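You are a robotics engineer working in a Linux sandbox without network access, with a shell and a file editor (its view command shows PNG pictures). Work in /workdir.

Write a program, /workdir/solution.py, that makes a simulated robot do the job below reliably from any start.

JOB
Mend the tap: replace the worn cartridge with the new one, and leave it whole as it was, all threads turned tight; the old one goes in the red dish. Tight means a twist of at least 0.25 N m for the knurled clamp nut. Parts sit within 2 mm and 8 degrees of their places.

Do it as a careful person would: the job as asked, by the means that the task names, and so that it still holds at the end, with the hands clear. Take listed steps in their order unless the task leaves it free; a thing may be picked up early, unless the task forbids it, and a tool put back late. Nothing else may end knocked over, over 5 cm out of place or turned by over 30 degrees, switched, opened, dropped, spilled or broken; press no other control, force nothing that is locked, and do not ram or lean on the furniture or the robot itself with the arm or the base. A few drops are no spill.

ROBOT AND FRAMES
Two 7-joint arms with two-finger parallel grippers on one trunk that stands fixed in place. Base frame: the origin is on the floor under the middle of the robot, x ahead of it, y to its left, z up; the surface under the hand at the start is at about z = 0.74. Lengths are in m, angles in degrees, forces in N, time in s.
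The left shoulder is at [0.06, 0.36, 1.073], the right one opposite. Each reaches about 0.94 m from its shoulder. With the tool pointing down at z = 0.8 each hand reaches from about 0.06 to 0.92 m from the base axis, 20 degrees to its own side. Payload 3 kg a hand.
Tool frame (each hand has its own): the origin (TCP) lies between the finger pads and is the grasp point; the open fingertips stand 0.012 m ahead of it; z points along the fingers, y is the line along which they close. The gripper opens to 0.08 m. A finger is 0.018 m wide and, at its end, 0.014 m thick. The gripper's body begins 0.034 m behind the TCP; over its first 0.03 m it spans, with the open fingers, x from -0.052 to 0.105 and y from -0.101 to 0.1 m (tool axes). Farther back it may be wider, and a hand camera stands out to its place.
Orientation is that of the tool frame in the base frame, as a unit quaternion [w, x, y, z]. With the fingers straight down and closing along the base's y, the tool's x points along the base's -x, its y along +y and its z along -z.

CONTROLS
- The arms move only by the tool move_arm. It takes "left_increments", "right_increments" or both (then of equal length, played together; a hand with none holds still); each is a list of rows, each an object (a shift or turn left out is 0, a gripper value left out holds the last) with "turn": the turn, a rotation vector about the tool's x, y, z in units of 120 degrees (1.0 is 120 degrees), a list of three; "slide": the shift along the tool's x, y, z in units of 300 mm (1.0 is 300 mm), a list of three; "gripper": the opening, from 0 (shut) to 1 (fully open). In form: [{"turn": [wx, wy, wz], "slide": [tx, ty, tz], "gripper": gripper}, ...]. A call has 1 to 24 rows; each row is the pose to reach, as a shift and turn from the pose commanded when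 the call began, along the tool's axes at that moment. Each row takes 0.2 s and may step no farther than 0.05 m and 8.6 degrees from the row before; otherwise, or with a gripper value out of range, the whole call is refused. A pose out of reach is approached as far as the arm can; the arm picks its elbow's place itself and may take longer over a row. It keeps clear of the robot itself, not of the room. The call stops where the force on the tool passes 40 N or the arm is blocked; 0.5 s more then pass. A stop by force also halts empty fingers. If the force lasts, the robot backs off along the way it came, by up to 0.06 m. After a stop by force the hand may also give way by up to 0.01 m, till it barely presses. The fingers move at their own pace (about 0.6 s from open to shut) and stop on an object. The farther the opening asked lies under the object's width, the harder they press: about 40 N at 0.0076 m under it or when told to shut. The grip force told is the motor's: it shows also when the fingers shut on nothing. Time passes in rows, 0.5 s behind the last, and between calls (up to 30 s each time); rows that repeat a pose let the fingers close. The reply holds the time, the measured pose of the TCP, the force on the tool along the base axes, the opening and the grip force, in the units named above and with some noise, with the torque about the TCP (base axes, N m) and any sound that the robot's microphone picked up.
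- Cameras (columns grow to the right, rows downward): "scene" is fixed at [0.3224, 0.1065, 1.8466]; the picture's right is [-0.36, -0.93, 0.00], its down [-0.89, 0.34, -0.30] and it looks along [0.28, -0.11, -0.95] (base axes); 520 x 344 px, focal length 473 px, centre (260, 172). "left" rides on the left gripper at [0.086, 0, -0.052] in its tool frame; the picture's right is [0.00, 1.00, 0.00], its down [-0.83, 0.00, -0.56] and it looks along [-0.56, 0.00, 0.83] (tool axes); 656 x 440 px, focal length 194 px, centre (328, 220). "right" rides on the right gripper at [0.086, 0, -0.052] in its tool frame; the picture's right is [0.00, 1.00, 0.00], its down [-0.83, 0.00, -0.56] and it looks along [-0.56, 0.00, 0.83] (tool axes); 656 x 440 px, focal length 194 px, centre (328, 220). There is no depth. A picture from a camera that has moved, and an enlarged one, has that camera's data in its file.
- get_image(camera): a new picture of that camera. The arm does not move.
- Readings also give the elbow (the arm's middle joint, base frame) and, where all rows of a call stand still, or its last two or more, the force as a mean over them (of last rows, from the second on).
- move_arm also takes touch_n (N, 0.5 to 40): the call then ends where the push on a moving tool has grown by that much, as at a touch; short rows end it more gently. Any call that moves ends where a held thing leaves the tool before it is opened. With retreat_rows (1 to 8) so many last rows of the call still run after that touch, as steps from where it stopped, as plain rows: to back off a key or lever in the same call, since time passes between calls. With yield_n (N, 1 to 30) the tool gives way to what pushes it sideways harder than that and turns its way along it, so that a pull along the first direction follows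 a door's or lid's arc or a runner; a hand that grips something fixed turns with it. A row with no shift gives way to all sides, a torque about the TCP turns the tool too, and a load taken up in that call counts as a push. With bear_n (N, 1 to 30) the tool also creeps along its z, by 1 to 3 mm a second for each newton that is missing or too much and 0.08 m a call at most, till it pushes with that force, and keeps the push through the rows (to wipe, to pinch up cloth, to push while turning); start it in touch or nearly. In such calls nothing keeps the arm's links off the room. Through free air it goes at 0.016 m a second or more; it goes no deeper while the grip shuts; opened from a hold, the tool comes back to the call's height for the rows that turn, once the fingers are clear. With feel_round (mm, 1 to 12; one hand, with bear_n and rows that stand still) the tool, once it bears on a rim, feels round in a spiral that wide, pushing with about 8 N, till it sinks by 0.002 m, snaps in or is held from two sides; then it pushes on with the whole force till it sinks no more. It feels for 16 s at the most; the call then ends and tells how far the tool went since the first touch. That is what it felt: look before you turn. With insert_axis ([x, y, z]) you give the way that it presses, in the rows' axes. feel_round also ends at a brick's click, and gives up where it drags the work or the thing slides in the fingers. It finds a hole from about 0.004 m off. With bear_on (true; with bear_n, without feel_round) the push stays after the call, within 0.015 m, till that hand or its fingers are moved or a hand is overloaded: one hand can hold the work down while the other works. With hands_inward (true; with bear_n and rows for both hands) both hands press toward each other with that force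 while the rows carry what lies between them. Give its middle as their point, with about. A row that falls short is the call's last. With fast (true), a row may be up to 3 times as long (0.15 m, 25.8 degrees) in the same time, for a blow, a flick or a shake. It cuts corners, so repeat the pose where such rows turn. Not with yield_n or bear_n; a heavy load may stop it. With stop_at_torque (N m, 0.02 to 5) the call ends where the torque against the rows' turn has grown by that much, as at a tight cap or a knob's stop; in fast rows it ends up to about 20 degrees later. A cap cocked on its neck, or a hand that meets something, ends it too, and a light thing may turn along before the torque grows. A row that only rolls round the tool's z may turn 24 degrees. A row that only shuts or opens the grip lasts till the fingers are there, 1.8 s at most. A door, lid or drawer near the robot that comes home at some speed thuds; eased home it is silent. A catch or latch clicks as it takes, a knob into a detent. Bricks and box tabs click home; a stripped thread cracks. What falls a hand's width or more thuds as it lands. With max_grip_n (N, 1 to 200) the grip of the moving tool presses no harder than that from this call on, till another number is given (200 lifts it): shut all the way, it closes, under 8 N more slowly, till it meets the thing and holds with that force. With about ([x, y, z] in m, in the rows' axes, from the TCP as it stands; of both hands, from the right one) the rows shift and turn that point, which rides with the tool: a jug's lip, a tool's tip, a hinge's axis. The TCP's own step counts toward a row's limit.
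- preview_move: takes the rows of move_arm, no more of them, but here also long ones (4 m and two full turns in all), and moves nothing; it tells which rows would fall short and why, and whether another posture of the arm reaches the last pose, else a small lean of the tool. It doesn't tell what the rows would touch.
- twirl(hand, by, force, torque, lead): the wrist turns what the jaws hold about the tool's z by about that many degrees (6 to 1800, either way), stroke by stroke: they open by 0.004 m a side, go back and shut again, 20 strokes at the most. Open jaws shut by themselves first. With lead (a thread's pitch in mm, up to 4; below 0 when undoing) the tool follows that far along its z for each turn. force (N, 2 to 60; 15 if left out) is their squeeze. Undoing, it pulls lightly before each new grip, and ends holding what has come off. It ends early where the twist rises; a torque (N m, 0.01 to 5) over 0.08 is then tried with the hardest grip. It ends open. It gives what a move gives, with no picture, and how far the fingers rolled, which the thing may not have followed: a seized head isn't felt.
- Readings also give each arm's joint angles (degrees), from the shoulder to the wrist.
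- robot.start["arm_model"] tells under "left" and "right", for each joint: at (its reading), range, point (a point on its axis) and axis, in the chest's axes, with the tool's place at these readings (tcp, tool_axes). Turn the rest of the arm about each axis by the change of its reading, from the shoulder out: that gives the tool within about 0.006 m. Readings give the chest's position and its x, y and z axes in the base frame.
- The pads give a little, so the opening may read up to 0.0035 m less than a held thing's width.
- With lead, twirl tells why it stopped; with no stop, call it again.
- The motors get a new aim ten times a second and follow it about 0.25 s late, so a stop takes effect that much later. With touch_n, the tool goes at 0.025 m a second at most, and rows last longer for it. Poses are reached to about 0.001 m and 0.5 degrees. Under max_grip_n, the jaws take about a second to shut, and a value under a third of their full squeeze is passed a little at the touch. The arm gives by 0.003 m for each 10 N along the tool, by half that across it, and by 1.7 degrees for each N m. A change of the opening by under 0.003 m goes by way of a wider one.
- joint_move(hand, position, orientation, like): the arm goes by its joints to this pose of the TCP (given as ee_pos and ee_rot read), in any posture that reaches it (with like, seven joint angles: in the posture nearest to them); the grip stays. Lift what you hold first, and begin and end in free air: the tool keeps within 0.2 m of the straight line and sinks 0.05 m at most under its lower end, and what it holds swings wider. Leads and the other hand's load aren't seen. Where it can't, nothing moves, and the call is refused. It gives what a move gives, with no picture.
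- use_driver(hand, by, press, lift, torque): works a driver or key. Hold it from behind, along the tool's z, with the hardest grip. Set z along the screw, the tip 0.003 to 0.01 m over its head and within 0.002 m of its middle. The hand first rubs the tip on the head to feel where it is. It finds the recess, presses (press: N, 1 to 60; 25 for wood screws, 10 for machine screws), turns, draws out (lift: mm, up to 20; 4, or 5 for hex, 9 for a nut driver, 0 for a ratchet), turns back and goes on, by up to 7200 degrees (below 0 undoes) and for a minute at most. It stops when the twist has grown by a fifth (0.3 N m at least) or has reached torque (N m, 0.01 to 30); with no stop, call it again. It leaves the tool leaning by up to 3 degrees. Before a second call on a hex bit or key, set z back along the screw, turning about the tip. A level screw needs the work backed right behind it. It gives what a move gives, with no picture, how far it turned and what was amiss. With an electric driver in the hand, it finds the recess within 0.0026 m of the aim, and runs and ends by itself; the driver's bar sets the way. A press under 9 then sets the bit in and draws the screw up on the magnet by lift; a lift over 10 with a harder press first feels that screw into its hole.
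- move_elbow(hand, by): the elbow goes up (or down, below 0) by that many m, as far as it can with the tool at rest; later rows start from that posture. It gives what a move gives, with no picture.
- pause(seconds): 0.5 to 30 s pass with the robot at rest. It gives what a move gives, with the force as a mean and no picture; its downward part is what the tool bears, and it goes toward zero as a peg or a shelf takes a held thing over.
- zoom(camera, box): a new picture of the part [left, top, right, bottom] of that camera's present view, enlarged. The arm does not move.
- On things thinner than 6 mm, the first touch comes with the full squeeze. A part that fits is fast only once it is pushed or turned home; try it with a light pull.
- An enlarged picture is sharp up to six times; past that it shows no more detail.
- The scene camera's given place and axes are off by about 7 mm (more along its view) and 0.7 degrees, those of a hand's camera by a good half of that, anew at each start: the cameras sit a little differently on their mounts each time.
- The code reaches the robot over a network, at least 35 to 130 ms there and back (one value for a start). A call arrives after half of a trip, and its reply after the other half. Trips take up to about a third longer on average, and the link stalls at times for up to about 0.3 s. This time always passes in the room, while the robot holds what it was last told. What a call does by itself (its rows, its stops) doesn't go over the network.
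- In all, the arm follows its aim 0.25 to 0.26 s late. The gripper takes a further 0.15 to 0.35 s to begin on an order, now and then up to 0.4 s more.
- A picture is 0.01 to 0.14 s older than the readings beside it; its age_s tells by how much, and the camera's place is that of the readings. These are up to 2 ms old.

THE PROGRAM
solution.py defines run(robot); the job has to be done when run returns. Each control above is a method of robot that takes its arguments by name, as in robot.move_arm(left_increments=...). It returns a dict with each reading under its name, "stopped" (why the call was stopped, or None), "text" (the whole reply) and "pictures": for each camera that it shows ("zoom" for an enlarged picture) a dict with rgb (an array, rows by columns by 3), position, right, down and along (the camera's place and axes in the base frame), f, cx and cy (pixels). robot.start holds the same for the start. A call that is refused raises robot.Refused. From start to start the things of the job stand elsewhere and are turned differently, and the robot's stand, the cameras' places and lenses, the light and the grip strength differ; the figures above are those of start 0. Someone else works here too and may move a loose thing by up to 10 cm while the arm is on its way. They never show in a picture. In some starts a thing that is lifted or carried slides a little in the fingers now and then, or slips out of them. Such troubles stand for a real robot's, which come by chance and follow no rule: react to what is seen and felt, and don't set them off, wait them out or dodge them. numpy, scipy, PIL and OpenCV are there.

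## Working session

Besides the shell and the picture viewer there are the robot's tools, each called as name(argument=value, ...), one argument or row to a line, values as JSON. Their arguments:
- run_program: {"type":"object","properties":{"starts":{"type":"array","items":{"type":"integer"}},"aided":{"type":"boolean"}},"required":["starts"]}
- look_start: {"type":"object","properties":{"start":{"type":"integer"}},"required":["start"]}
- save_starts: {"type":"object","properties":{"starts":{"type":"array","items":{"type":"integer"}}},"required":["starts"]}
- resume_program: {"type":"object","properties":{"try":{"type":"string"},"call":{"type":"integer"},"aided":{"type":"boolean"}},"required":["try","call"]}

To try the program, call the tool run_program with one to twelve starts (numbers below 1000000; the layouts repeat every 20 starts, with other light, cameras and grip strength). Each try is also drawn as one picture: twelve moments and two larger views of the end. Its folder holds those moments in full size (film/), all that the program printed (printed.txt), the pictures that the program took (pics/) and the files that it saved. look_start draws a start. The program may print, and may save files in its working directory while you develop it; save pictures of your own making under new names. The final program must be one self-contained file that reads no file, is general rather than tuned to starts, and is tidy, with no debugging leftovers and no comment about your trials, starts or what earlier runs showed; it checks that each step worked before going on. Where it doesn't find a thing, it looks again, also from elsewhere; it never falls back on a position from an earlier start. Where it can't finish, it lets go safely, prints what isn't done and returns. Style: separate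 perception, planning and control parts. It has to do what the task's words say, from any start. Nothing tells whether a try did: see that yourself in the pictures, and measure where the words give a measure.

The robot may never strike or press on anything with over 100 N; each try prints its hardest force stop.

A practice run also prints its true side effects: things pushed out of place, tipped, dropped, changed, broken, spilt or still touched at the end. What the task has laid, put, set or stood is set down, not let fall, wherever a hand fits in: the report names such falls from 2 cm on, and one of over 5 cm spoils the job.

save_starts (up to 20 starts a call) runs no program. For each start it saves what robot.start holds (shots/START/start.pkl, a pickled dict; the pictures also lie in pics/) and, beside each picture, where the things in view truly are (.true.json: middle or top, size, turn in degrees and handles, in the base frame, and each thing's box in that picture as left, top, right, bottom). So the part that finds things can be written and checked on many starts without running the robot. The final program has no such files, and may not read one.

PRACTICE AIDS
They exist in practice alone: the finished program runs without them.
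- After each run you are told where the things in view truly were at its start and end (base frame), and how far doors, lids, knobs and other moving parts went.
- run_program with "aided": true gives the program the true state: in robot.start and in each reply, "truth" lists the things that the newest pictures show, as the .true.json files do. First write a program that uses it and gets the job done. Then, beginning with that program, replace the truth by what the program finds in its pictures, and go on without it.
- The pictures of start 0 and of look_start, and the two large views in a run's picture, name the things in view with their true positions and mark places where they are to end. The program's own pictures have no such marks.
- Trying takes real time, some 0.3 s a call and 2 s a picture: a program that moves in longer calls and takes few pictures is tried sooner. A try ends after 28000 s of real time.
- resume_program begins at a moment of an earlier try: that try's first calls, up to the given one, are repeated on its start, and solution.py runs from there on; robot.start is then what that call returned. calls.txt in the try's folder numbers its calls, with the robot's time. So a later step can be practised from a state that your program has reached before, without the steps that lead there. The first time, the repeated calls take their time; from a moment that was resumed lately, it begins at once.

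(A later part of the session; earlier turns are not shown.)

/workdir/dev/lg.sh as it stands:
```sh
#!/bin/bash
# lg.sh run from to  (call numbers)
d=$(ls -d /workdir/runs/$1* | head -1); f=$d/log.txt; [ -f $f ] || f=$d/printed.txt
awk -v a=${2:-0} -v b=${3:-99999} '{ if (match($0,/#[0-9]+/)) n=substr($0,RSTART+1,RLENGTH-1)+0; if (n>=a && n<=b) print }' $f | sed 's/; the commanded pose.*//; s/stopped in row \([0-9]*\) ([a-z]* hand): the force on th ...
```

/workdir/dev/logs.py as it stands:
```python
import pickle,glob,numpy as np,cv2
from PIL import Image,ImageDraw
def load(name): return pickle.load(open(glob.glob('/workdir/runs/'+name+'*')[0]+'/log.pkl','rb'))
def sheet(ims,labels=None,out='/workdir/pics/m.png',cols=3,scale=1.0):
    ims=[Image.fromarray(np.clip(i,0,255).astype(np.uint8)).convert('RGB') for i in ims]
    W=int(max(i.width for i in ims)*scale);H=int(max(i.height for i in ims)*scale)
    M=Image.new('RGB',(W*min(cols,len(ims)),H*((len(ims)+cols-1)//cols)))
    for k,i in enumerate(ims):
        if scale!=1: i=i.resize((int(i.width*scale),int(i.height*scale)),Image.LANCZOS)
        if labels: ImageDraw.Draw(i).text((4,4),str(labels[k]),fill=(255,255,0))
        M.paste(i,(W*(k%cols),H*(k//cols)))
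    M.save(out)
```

```bash
cd /workdir && ls runs | tail -8; d=$(ls -d runs/032* | head -1); ls $d; dev/lg.sh $(basename $d) 0 999 230 | head -150
```

```text
029_start6
029_start7
029_start8
029_start9
030_start9
031_start9
032_start1
032_start9
calls.txt
film
film.png
log.pkl
log.txt
pics
printed.txt
solution.py
 #6 fit_around tap s=0.14 p=[0.444 0.0498 0.74 ] yaw=11.7 err [-63.5 196.3 0.5] tyaw -49.0
 #7 fit_around tap s=0.38 p=[ 0.5138 -0.124 0.74 ] yaw=-48.4 err [-2.2 -3.2 0.5] tyaw -49.0
 calibrate s=0.42 mount [-0.89 5.76 2.31 0.18 -0.09 0.34] tap [ 0.5158 -0.1208 0.7399] -48.71
 calibrate s=0.45 mount [ 6.91 1.93 -6.43 0.05 -0.36 -0.04] tap [ 0.5157 -0.1208 0.7399] -48.89
 #37 fit_around red dish s=0.44 p=[ 0.4991 -0.387 0.7399] yaw=28.6 err [-0.9 3. -0.4] tyaw -62.0
 #39 fit_around tray s=0.59 p=[0.4537 0.1191 0.7399] yaw=101.5 err [-0.3 2.1 -0.4] tyaw -78.0
 #41 fit_around new cartridge s=0.08 p=[ 0.5532 -0.1864 0.7579] yaw=130.0 err [ 21.2 -516.4 17.1] tyaw -6.0
 #42 fit_around new cartridge s=0.09 p=[ 0.504 -0.1168 0.7579] yaw=120.1 err [ -28. -446.8 17.1] tyaw -6.0
 #43 fit_around new cartridge s=0.06 p=[ 0.9484 -0.1449 0.7399] yaw=61.1 err [ 416.4 -474.9 -0.9] tyaw -6.0
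 #44 fit_around new cartridge s=0.07 p=[ 0.5234 -0.1126 0.7579] yaw=90.1 err [ -8.6 -442.6 17.1] tyaw -6.0
 #45 fit_around new cartridge s=0.08 p=[ 0.7482 -0.2045 0.7399] yaw=94.4 err [ 216.2 -534.5 -0.9] tyaw -6.0
 #46 fit_around new cartridge s=0.40 p=[0.5327 0.33 0.7399] yaw=-5.3 err [ 0.7 -0. -0.9] tyaw -6.0
#46 t=65 pick ['lever'] left
 >> t: 74.0 | left_ee_pos: [0.4615, 0.332, 1.1497] | left_ee_rot: [-0.001, 0.002, 1.0, 0.0] | left_wrist_force: [-0.3, -0.1, 0.4] | left_ft_torque: [-0.01, 0.02, 0.0] | left_gripper_width: 0.0801 | left_grasp_force: 0.1 | left_joi
 #47 t=74 play [] p=[0.4615, 0.332, 1.1497] F=[-0.3, -0.1, 0.4] Tz=0.0 w=0.0801 g=0.1 stopped in row 4 (left hand): the arm was blocked (forearm on something outside)
Trying to take the lever off: the left arm did not get to its goal.
#47 t=74 pick ['lever'] left
 #49 fit_again tap s=0.46 p=[ 0.5157 -0.1204 0.7399] yaw=-48.6 err [-0.4 0.3 0.4] tyaw -49.0
 #51 t=84 play ['touch_n'] p=[0.5156, -0.1206, 0.8904] F=[0.2, -0.4, 0.6] Tz=-0.02 w=0.072 g=0.1 
 #52 fit_again lever s=0.38 p=[ 0.5156 -0.1209 0.8739] yaw=-48.3 err [ 0.3 -0.3 -1.1] tyaw -49.0
 #53 t=86 set_fingers [] p=[0.5158, -0.1213, 0.8903] F=[0.7, 0.3, 0.0] Tz=0.02 w=0.0418 g=35.0 
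 #54 t=88 play ['touch_n'] p=[0.5158, -0.1202, 0.9164] F=[-0.7, 0.0, -1.2] Tz=0.04 w=0.0418 g=35.3 pop 
#55 t=90 park [] right
 #58 fit_held lever s=0.37 p=[ 0.4503 -0.551 0.7608] yaw=-160.2 tilt=0.3 change [ 0. -0.1 -0.2] [-0. -0. 0.2] hold [ 0.3 -0.1 16.3] err [-0.8 -0.5 -1.3] tyaw -161.0
 #59 t=98 play ['touch_n'] p=[0.4503, -0.5491, 0.7638] F=[-0.4, -0.8, -0.6] Tz=0.0 w=0.0418 g=34.8 
 #60 t=100 play ['touch_n'] p=[0.4498, -0.548, 0.7564] F=[-0.6, -0.7, -1.1] Tz=-0.02 w=0.0418 g=35.0 TOUCH6
 #61 t=101 set_fingers [] p=[0.4499, -0.5483, 0.7562] F=[-0.5, 1.4, 0.5] Tz=-0.03 w=0.0718 g=0.1 
 #64 fit_again lever s=0.44 p=[ 0.4505 -0.5485 0.7399] yaw=-160.3 err [ 0.5 -0. -1.1] tyaw -160.0
#64 t=105 pick ['dome cover'] right
 #66 fit_again tap s=0.47 p=[ 0.5158 -0.121 0.7399] yaw=-48.7 err [-0.3 -0.3 0.4] tyaw -49.0
 #69 t=115 play ['touch_n'] p=[0.5159, -0.1211, 0.8621] F=[0.4, 0.2, -0.8] Tz=-0.02 w=0.0798 g=0.0 
 #70 fit_again dome cover s=0.31 p=[ 0.5157 -0.1207 0.8469] yaw=-48.7 err [-0.3 0.3 0.8] tyaw -49.0
 #71 t=117 set_fingers [] p=[0.5159, -0.1214, 0.862] F=[0.7, 0.4, 0.0] Tz=0.01 w=0.0546 g=36.3 
 #72 t=120 play ['touch_n'] p=[0.5161, -0.1212, 0.9129] F=[0.2, 0.4, -0.4] Tz=0.0 w=0.0546 g=35.8 
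#73 t=122 park [] right
 #76 fit_held dome cover s=0.33 p=[ 0.55 -0.5404 0.7605] yaw=-99.9 tilt=0.2 change [ 0. -0.1 -0.1] [-0.1 -0. -0. ] hold [-0.4 -0.1 15.1] err [-0. -0.5 0.4] tyaw -100.0
 #77 t=130 play ['touch_n'] p=[0.5492, -0.539, 0.7626] F=[-1.0, -0.4, -0.4] Tz=0.01 w=0.0546 g=35.9 
 #78 t=132 play ['touch_n'] p=[0.5504, -0.5393, 0.755] F=[1.2, 0.5, -0.2] Tz=0.01 w=0.0546 g=35.8 TOUCH6
 #79 t=133 set_fingers [] p=[0.5499, -0.5387, 0.7547] F=[-0.4, -0.5, 0.4] Tz=0.01 w=0.0799 g=0.1 
 #81 fit_again dome cover s=0.46 p=[ 0.5506 -0.5389 0.7399] yaw=-100.0 err [-0.4 -0.9 0.8] tyaw -100.0
#81 t=135 pick ['clamp nut'] right
 #83 fit_again tap s=0.47 p=[ 0.5157 -0.1209 0.7399] yaw=-48.6 err [-0.5 -0.2 0.4] tyaw -49.0
 #86 t=145 play ['touch_n'] p=[0.5149, -0.1215, 0.8617] F=[-0.1, -0.4, 0.0] Tz=0.01 w=0.0799 g=0.1 
 #87 fit_again clamp nut s=0.42 p=[ 0.5154 -0.1214 0.8479] yaw=-48.6 err [-0.6 -0.4 -0.1] tyaw -49.0
 >> t: 214.3 | left_ee_pos: [0.461, 0.3332, 1.1502] | left_ee_rot: [-0.001, 0.001, 1.0, -0.001] | left_wrist_force: [1.1, 0.2, 0.1] | left_mean force: [-0.16, 0.06, -0.03] | left_ft_torque: [-0.02, -0.02, 0.02] | left_gripper_widt
 #88 t=214 twirl ['hand', 'force', 'by', 'lead'] p=[0.5156, -0.1204, 0.8676] F=[0.4, 0.5, 0.8] Tz=0.01 w=0.0737 g=0.1 -910.0
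 >> t: 247.4 | left_ee_pos: [0.4611, 0.3331, 1.1502] | left_ee_rot: [-0.001, 0.001, 1.0, -0.001] | left_wrist_force: [0.4, 0.2, 0.4] | left_ft_torque: [-0.01, 0.03, -0.02] | left_gripper_width: 0.0801 | left_grasp_force: 0.1 | lef
 #89 t=247 twirl ['hand', 'force', 'by', 'lead'] p=[0.5153, -0.1204, 0.8744] F=[0.4, -0.9, -0.4] Tz=0.02 w=0.0487 g=18.4 it has come off its thread and is still held -350.0
 #90 t=249 set_fingers [] p=[0.5153, -0.1204, 0.8742] F=[0.5, -0.2, -1.0] Tz=-0.01 w=0.0481 g=38.8 
 #91 t=252 play ['touch_n'] p=[0.5157, -0.1198, 0.9249] F=[0.1, 0.4, -0.6] Tz=-0.02 w=0.0481 g=38.8 
#92 t=254 park [] right
 #96 fit_held clamp nut s=0.47 p=[ 0.4511 -0.2599 0.7586] yaw=-39.8 tilt=0.9 change [-0.3 -0. 1.2] [-0.6 0.4 -0. ] hold [-0.6 -0.1 15. ] err [ 0.2 0.2 -0.4] tyaw -40.0 ttilt 1
 #97 t=265 play ['touch_n'] p=[0.4497, -0.2604, 0.763] F=[0.0, 0.5, 0.1] Tz=0.03 w=0.0481 g=38.3 
 #98 t=267 play ['touch_n'] p=[0.4495, -0.2602, 0.7544] F=[-0.2, 0.3, -0.3] Tz=-0.01 w=0.0481 g=39.1 TOUCH7
 #99 t=268 set_fingers [] p=[0.4495, -0.2602, 0.7544] F=[0.5, 0.1, 0.5] Tz=0.02 w=0.078 g=0.1 
 #101 fit_again clamp nut s=0.47 p=[ 0.4494 -0.26 0.7399] yaw=-40.0 err [ 0.4 0. -0.1] tyaw -40.0
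#101 t=271 discard [] right
#101 t=271 pick ['worn cartridge'] right
 #103 fit_again tap s=0.47 p=[ 0.5157 -0.1203 0.7399] yaw=-48.6 err [-0.4 0.4 0.4] tyaw -49.0
 #105 t=280 play ['touch_n'] p=[0.516, -0.1209, 0.8709] F=[-0.5, 0.0, 0.6] Tz=0.02 w=0.054 g=0.0 
 #106 fit_again worn cartridge s=0.39 p=[ 0.5157 -0.1208 0.8199] yaw=-48.3 err [ 0.7 0.2 -0.9] tyaw -49.0
 #107 t=281 set_fingers [] p=[0.516, -0.1209, 0.8717] F=[-0.4, -0.1, 2.7] Tz=0.01 w=0.0238 g=34.0 
 #108 t=284 play ['touch_n'] p=[0.5151, -0.1204, 0.9152] F=[0.9, 0.2, -0.1] Tz=-0.02 w=0.0238 g=34.7 
 >> t: 287.5 | left_ee_pos: [0.4608, 0.3334, 1.1506] | left_ee_rot: [-0.001, 0.0, 1.0, -0.001] | left_wrist_force: [-0.4, 1.4, 1.0] | left_ft_torque: [-0.02, 0.02, 0.0] | left_gripper_width: 0.0801 | left_grasp_force: 0.1 | left_j
 #110 t=288 play [] p=[0.5112, -0.1612, 0.9626] F=[0.9, 0.0, -0.9] Tz=-0.01 w=0.0238 g=34.0 stopped in row 4 (left hand): the arm was blocked (forearm on something outside)
Trying to put the worn cartridge in the red dish: the right arm did not get to its goal.
#110 t=288 discard [] right
 #112 fit_again red dish s=0.38 p=[ 0.4988 -0.3909 0.7399] yaw=28.5 err [-1.2 -0.9 -0.4] tyaw -62.0
 >> t: 294.6 | left_ee_pos: [0.4619, 0.3335, 1.1497] | left_ee_rot: [-0.001, 0.0, 1.0, -0.001] | left_wrist_force: [0.5, -0.4, -0.7] | left_ft_torque: [0.04, 0.05, -0.04] | left_gripper_width: 0.0801 | left_grasp_force: 0.0 | left
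 #114 t=295 play [] p=[0.5018, -0.3895, 0.8874] F=[0.5, 0.2, -0.1] Tz=0.02 w=0.0238 g=34.7 stopped in row 4 (left hand): the arm was blocked (forearm on something outside)
Trying to put the worn cartridge in the red dish: the right arm did not get to its goal.
#114 t=295 discard [] right
 #117 fit_again red dish s=0.38 p=[ 0.499 -0.3912 0.7399] yaw=28.6 err [-1. -1.2 -0.4] tyaw -62.0
 #119 fit_held worn cartridge s=0.39 p=[ 0.4995 -0.3906 0.7635] yaw=-140.4 tilt=0.1 change [ 0. -0.2 0.8] [0.1 0. 0.5] hold [-0.3 -0.1 51.8] err [ 0.5 -0.6 -0.3] tyaw -140.0
 #120 fit_again red dish s=0.34 p=[ 0.4964 -0.3926 0.7399] yaw=28.5 err [-3.6 -2.6 -0.4] tyaw -62.0
 #121 t=303 play ['touch_n'] p=[0.499, -0.3918, 0.8035] F=[0.4, 0.7, -0.3] Tz=0.02 w=0.0238 g=34.6 
 #122 t=305 play ['touch_n'] p=[0.4988, -0.3914, 0.7957] F=[-1.1, -0.4, -0.2] Tz=0.01 w=0.0238 g=34.4 TOUCH6
 #123 t=306 set_fingers [] p=[0.4988, -0.3913, 0.7956] F=[-0.5, 1.1, -0.5] Tz=-0.03 w=0.0537 g=0.1 
 #125 fit_again worn cartridge s=0.43 p=[ 0.4988 -0.3913 0.7439] yaw=-139.9 err [-0.2 -0.3 0.1] tyaw -140.0
 #126 fit_again red dish s=0.36 p=[ 0.4992 -0.3912 0.7399] yaw=28.5 err [-0.8 -1.2 -0.4] tyaw -62.0
#126 t=308 fit ['new cartridge'] right
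#126 t=308 pick ['new cartridge'] right
 #128 fit_again new cartridge s=0.39 p=[0.5326 0.3298 0.7399] yaw=-5.7 err [ 0.6 -0.2 -0.9] tyaw -6.0
 #131 t=318 play ['touch_n'] p=[0.5331, 0.3298, 0.7912] F=[-0.3, 0.3, 0.4] Tz=-0.01 w=0.054 g=0.0 
 #132 fit_again new cartridge s=0.41 p=[0.5333 0.3299 0.7399] yaw=174.0 err [ 1.3 -0.1 -0.9] tyaw -6.0
 #133 t=324 play ['touch_n'] p=[0.5332, 0.3304, 0.7919] F=[0.2, -0.4, -0.3] Tz=-0.01 w=0.054 g=0.1 
 #134 t=326 play ['touch_n'] p=[0.5333, 0.3304, 0.7923] F=[-0.2, 0.6, 0.6] Tz=0.0 w=0.054 g=0.1 
 #135 t=327 set_fingers [] p=[0.5334, 0.3304, 0.7923] F=[0.5, -0.8, 0.0] Tz=0.0 w=0.0234 g=35.0 
 #136 t=329 play ['touch_n'] p=[0.5335, 0.3308, 0.8121] F=[-0.5, 0.2, -0.7] Tz=-0.01 w=0.0234 g=35.5 
#137 t=331 seat [] left
 #140 fit_again tap s=0.47 p=[ 0.5156 -0.1204 0.7399] yaw=-48.9 err [-0.6 0.2 0.4] tyaw -49.0
 #142 fit_held new cartridge s=0.38 p=[ 0.5183 -0.1229 0.8696] yaw=-48.4 tilt=0.8 change [-1.9 0.1 -0.4] [ 0. -0.7 -0.3] hold [-1.6 0.2 52. ] err [ 1. -0.5 -0.2] tyaw 132.0
 #144 fit_held new cartridge s=0.37 p=[ 0.5162 -0.1205 0.8688] yaw=-49.4 tilt=0.3 change [ 0. 0. -0.] [-0.1 0. 0.6] hold [-1.6 0.3 52. ] err [ 1.2 -0.7 0. ] tyaw 131.0 ttilt 1
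 #145 t=348 play ['touch_n'] p=[0.5147, -0.1196, 0.8723] F=[-0.3, 0.2, 0.2] Tz=-0.03 w=0.0234 g=35.5 TOUCH19
 #146 t=349 set_fingers [] p=[0.5143, -0.1189, 0.8722] F=[1.0, -0.8, 0.3] Tz=0.02 w=0.0538 g=0.0 
 #147 fit_on_tap new cartridge s=0.39 p=[ 0.5156 -0.1205 0.8201] yaw=-48.6 tilt=0.1 gap [-0.1 -0. 0.2] err [ 0.7 -0.5 -0.7] tyaw 132.0
#148 t=351 fit ['clamp nut'] left
#148 t=351 pick ['clamp nut'] left
 #151 fit_again clamp nut s=0.48 p=[ 0.45 -0.2598 0.7399] yaw=-40.0 err [ 1. 0.2 -0.1] tyaw -40.0
 #154 t=366 play ['touch_n'] p=[0.45, -0.2594, 0.7548] F=[0.8, -0.4, -0.1] Tz=-0.01 w=0.0779 g=0.0 
 #155 fit_again clamp nut s=0.50 p=[ 0.4495 -0.2599 0.7399] yaw=-40.0 err [ 0.5 0.1 -0.1] tyaw -40.0
 #156 t=367 set_fingers [] p=[0.4501, -0.2595, 0.7546] F=[-0.3, -0.9, 0.3] Tz=-0.01 w=0.047 g=32.9 
 #157 t=369 play ['touch_n'] p=[0.4504, -0.2587, 0.7752] F=[-0.4, -0.5, -0.8] Tz=0.01 w=0.047 g=32.8 
#158 t=372 seat [] right
 #160 fit_again tap s=0.44 p=[ 0.5158 -0.1206 0.7399] yaw=-48.5 err [-0.3 0.1 0.4] tyaw -49.0
 #162 fit_held clamp nut s=0.44 p=[ 0.5164 -0.1209 0.903 ] yaw=-34.0 tilt=0.3 change [ 0. -0.2 -0.1] [ 0.1 0. -0. ] hold [ 0.6 -0.2 14.8] err [ 0.3 0.1 -0. ] tyaw -34.0
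 #163 t=381 play ['touch_n'] p=[0.5155, -0.1201, 0.8684] F=[0.5, 1.0, -0.7] Tz=0.03 w=0.047 g=32.3 TOUCH19
 #164 t=382 set_fingers [] p=[0.5155, -0.1201, 0.8684] F=[0.7, -0.2, 0.2] Tz=0.03 w=0.0781 g=0.0 
 >> t: 452.4 | left_ee_pos: [0.4196, 0.4494, 1.1499] | left_ee_rot: [-0.009, 0.006, 1.0, 0.004] | left_wrist_force: [0.4, 0.3, 0.4] | left_mean force: [-0.11, 0.04, -0.18] | left_ft_torque: [0.02, 0.02, -0.02] | left_gripper_width
 #166 t=452 twirl ['hand', 'force', 'by', 'lead', 'torque'] p=[0.5153, -0.1204, 0.8616] F=[0.2, -0.1, -1.1] Tz=-0.01 w=0.0711 g=0.1 1090.0
 >> t: 512.6 | left_ee_pos: [0.4196, 0.4494, 1.1499] | left_ee_rot: [-0.009, 0.006, 1.0, 0.004] | left_wrist_force: [0.2, 0.3, 0.1] | left_mean force: [0.02, -0.05, -0.02] | left_ft_torque: [-0.02, 0.0, 0.01] | left_gripper_width:
 #167 t=513 twirl ['hand', 'force', 'by', 'lead', 'torque'] p=[0.515, -0.1201, 0.8619] F=[-0.7, -0.2, 0.4] Tz=-0.01 w=0.0712 g=0.1 the twist at the wrist rose to the torque asked for 204.0
 #169 fit_on_tap clamp nut s=0.46 p=[ 0.5155 -0.12 0.8473] yaw=-48.5 tilt=0.4 gap [-0.3 0.6 -0.6] err [ 0.5 -0. -0.7] tyaw -49.0
#170 t=518 fit ['dome cover'] right
#170 t=518 pick ['dome cover'] right
 #172 fit_again dome cover s=0.40 p=[ 0.5504 -0.5387 0.7399] yaw=-100.0 err [-0.6 -0.7 0.8] tyaw -100.0
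 #175 t=528 play ['touch_n'] p=[0.5513, -0.5385, 0.7553] F=[-0.2, -0.6, 0.2] Tz=0.01 w=0.0782 g=0.0 
 #176 fit_again dome cover s=0.41 p=[ 0.5505 -0.5385 0.7399] yaw=-100.0 err [-0.5 -0.5 0.8] tyaw -100.0
 #177 t=530 set_fingers [] p=[0.5514, -0.5383, 0.7554] F=[-0.2, 0.4, 0.5] Tz=0.01 w=0.0544 g=34.4 
 #178 t=532 play ['touch_n'] p=[0.551, -0.5384, 0.7755] F=[-0.2, 0.3, -0.6] Tz=0.01 w=0.0544 g=34.9 
#179 t=534 seat [] right
 #181 fit_again tap s=0.45 p=[ 0.5155 -0.1202 0.7399] yaw=-49.0 err [0.2 0.4 0.4] tyaw -49.0
 #183 fit_held dome cover s=0.32 p=[ 0.5158 -0.1208 0.9031] yaw=-48.9 tilt=0.5 change [ 0.4 -0.1 0. ] [-0. -0.5 0. ] hold [ 1.3 -0.1 15.4] err [-0.3 -0.9 0.1] tyaw -49.0 ttilt 1
 #184 t=544 play ['touch_n'] p=[0.5161, -0.1192, 0.8754] F=[0.3, -0.2, -0.1] Tz=0.01 w=0.0544 g=35.0 TOUCH16
 #185 t=549 play ['bear_n', 'feel_round'] p=[0.515, -0.1197, 0.8619] F=[0.2, 0.2, 0.1] Tz=0.03 w=0.0544 g=33.7 stopped in row 3 (right hand): it sank and bears again, or is held from two sides
 #186 t=550 set_fingers [] p=[0.5149, -0.1197, 0.8619] F=[0.6, 0.1, 0.4] Tz=-0.02 w=0.0793 g=0.1 
 #187 fit_on_tap dome cover s=0.30 p=[ 0.5149 -0.1206 0.8467] yaw=-49.0 gap [-0.6 -0.4 -0.2] err [-0.1 0.4 0.6] tyaw -51.0
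#188 t=553 fit ['lever'] right
#188 t=553 pick ['lever'] right
 #190 fit_again lever s=0.43 p=[ 0.4501 -0.5483 0.7399] yaw=-160.3 err [ 0.1 0.2 -1.1] tyaw -160.0
 #193 t=563 play ['touch_n'] p=[0.45, -0.5474, 0.7576] F=[0.4, 0.8, 0.4] Tz=0.0 w=0.0715 g=0.1 
 #194 fit_again lever s=0.40 p=[ 0.4496 -0.5485 0.7399] yaw=-160.1 err [-0.3 -0.1 -1.1] tyaw -160.0
 #195 t=565 set_fingers [] p=[0.45, -0.5474, 0.7576] F=[1.1, -1.0, -0.5] Tz=-0.01 w=0.0417 g=36.2 
 #196 t=568 play ['touch_n'] p=[0.4508, -0.5477, 0.7763] F=[-0.3, 0.6, -0.3] Tz=0.0 w=0.0417 g=36.6 
#197 t=570 seat [] right
 #199 fit_again tap s=0.33 p=[ 0.5151 -0.12 0.7399] yaw=-48.8 err [-0. 0.7 0.4] tyaw -49.0
 #201 fit_held lever s=0.34 p=[ 0.5157 -0.1198 0.9053] yaw=-48.7 tilt=0.3 change [ 0. -0.1 0.1] [ 0.1 0. -0.2] hold [ 0.7 -0.1 17.8] err [ 0.2 -0.5 -0.8] tyaw -49.0
 #202 t=579 play ['touch_n'] p=[0.5159, -0.1193, 0.9087] F=[-0.1, 0.0, 0.3] Tz=-0.01 w=0.0417 g=36.6 TOUCH7
 #203 t=583 play ['bear_n', 'feel_round'] p=[0.5152, -0.1203, 0.8919] F=[1.0, -0.1, 0.3] Tz=0.01 w=0.0417 g=36.0 snap stopped in row 3 (right hand): it sank and bears again, or is held from two sides
 #204 t=584 set_fingers [] p=[0.5152, -0.1203, 0.8919] F=[0.4, 0.0, -0.6] Tz=-0.04 w=0.0718 g=0.1 
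 #205 fit_on_tap lever s=0.38 p=[ 0.5153 -0.1203 0.8737] yaw=-48.6 tilt=0.9 gap [ 0.1 -0.3 -0.2] err [-0.4 0.4 -0.8] tyaw -49.0
#206 t=586 finish [] right
 #208 fit_again worn cartridge s=0.44 p=[ 0.4986 -0.3912 0.7439] yaw=-139.8 err [-0.4 -0.2 0.1] tyaw -140.0
 #209 fit_again red dish s=0.35 p=[ 0.4991 -0.3911 0.7399] yaw=28.5 err [-0.9 -1.1 -0.4] tyaw -62.0
The tap is mended.
```

```bash
cd /workdir && cat dev/base.py dev/t20.py dev/show.py; ls dev shots 2>/dev/null | head -80
```

```text
import os; os.environ["OPENBLAS_NUM_THREADS"]="1"
import sys,time,json; sys.path.insert(0,'/workdir/dev')
from logs import *
np.set_printoptions(precision=3,suppress=True,linewidth=170)
for _f in sorted(glob.glob('/workdir/src/*.py')): exec(compile(open(_f).read(),_f,'exec'))
RUNS=['024_start1','024_start2']+[f'026_start{i}' for i in range(3,9)]
def draw(view,items,k=1):
    im=cv2.resize(view.rgb,None,fx=k,fy=k,interpolation=cv2.INTER_CUBIC).clip(0,255).astype(np.uint8)
    for it in items:
        o=Outline(view,*it)
        for p in o.pixels: 
            q=((p+0.5)*k-0.5).round().astype(int); im[q[1]:q[1]+1+(k>0.9),q[0]:q[0]+1+(k>0.9)]=(0,255,0)
    return im
NAMES={LEVER:'tap lever',DOME:'chrome dome cover',NUT:'knurled clamp nut',WORN:'worn cartridge',NEW:'new cartridge',TAP:'mixer tap',DISH:'red dish',TRAY:'grey parts tray'}
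SHORT=dict(lever=LEVER,dome=DOME,nut=NUT,old=WORN,new=NEW)
def true_pose(T,n):
    t=T[NAMES[n]]; p=np.array(t['centre']); p[2]=t['foot_top_z'][0]
    if n is LEVER: p-=0.0345*heading(t['yaw'])
    if n is TAP: p-=0.0275*heading(t['yaw'])
    return frame(p,t['yaw'])
CAL=pickle.load(open('/workdir/dev/cal.pkl','rb'))
def tool(e):
    T=frame(e['pos']); T[:3,:3]=e['rot']; return T
def V(e,C=np.eye(4)): return View(e['pic'],tool(e),MOUNT@C,e['width'])
def start_views(s):
    d=pickle.load(open(f'/workdir/shots/{s}/start.pkl','rb')); T={}
    for f in glob.glob(f'/workdir/shots/{s}/pics/*.true.json'):
        j=json.load(open(f)); j=j if isinstance(j,list) else j.get('things',j)
        for t in j: T[t['name']]=t
    out=[]
    for h in('left','right'):
        w,x,y,z=d[h+'_ee_rot']; P=frame(d[h+'_ee_pos']); P[:3,:3]=Rotation.from_quat([x,y,z,w]).as_matrix()
        out.append(View(d['pictures'][h],P,MOUNT,d[h+'_gripper_width']))
    return out,T
THINGS={t.name:t for t in NAMES}
def loadn(name): return pickle.load(open(glob.glob('/workdir/runs/'+name+'*')[0]+'/log.pkl','rb'))
def VN(e): return View(dict(rgb=cv2.imdecode(e['jpg'],1),f=e['f'],cx=e['c'][0],cy=e['c'][1]),e['tool'],e['mount'],e['width'])
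def scene_of(e,D=None):
    S=Scene(); S.loose={THINGS[k]:v for k,v in e['loose'].items()}; S.mounted=[THINGS[k] for k in e['mounted']]; S.height=e['height']
    if D: S.top,S.bare,S.clutter=D['top'],D['bare'],D['clutter']
    return S
from base import *
sets=[(r,[V(e) for e in load(r)[:2]]) for r in RUNS]+[(s,start_views(s)[0]) for s in (0,9,10,11,12,13,14,15,16,17,18,19)]
for s in range(1,13):
    D=pickle.load(open(f'/workdir/runs/029_start{s}/log.pkl','rb')); sets.append((f'029_{s}',[VN(e) for e in D['log'][:2]]))
for name,vs in sets:
    S=Scene(); S.outline_table(vs); print(name,S.walls,round(np.ptp(S.walls),2),'front',CELLS[S.top[:,80],80,0].min().round(2),end=' | ')
d=pickle.load(open('/workdir/shots/0/start.pkl','rb'))
print()
for side in SIDES:
    for T in (rest_pose(side),lookout(side),tool_pose((.6,0,.96),100),tool_pose((.52,0,1.07),30,(-90*SIDES[side],0)),tool_pose((.52,0,1.07),-90,(-45*SIDES[side],0))):
        t=time.time(); print(side,natural_joints(d['arm_model'][side],side,T),round(time.time()-t,2))
for part in (NEW,NUT,DOME,LEVER):
    print(part.name,len(list(top_grips(part))),len(list(top_grips(part,(20,)))))
    for pitch,roll in part.falls:
        P=shifted(grounded(part.model,frame(yaw=30,pitch=pitch,roll=roll)),(.6,-.2,.74)); t=time.time(); g=list(fallen_grips(part,P)); t=time.time()-t
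        c,gr=min(g,key=lambda o:o[0],default=(np.inf,None)); t1=time.time()
        try: tool,g2=plan_handover(Scene(),d['arm_model'],part,'right',inverse(gr.pose),gr.width); out=(tool_angles(tool),tool_angles(tool@inverse(gr.pose)@g2.pose),yaw_of(g2.pose@frame(pitch=180)))
        except Exception as e: out=repr(e)
        print('  ',pitch,roll,len(g),sum(np.isfinite(o[0]) for o in g),round(c,2),f'{t:.1f}s {time.time()-t1:.1f}s',str(out).replace('np.float64','').replace('array',''))
from base import *
# show.py run call call ... [-raw]
D=loadn(sys.argv[1]); ims=[];lab=[]; raw='-raw' in sys.argv
calls=[]
for a in sys.argv[2:]:
    if a[0]=='-': continue
    calls+=range(int(a.split('-')[0]),int(a.split('-')[-1])+1)
for e in D['log']:
    if e['call'] in calls:
        v=VN(e); S=scene_of(e)
        ims.append(draw(v,[(THINGS[e['thing']].model,e['pose'],S.others(THINGS[e['thing']]) if e['kind']!='fit_held' else [])]) if 'kind' in e and not raw else v.rgb); lab.append(f"{e['call']} {e.get('kind','')} {e.get('thing','')} {e.get('score',0):.2f}")
n=len(ims); sheet(ims,lab,cols=2 if n<=4 else 3 if n<=9 else 4,scale=1 if n<=6 else .85 if n<=9 else .7)
dev:
aided.py
aided_solution.py
base.py
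build.sh
cal.pkl
ctl.py
dims.pkl
lg.sh
logs.py
map.py
mk.sh
mont.py
path.py
pm.py
probe.py
show.py
t1.py
t10.py
t11.py
t12.py
t13.py
t14.py
t15.py
t16.py
t17.py
t18.py
t19.py
t2.py
t20.py
t3.py
t4.py
t5.py
t6.py
t7.py
t8.py
t9.py
tail.py
xlib.py

shots:
0
1
10
11
12
13
14
15
16
17
18
19
2
3
4
5
6
7
8
9
```

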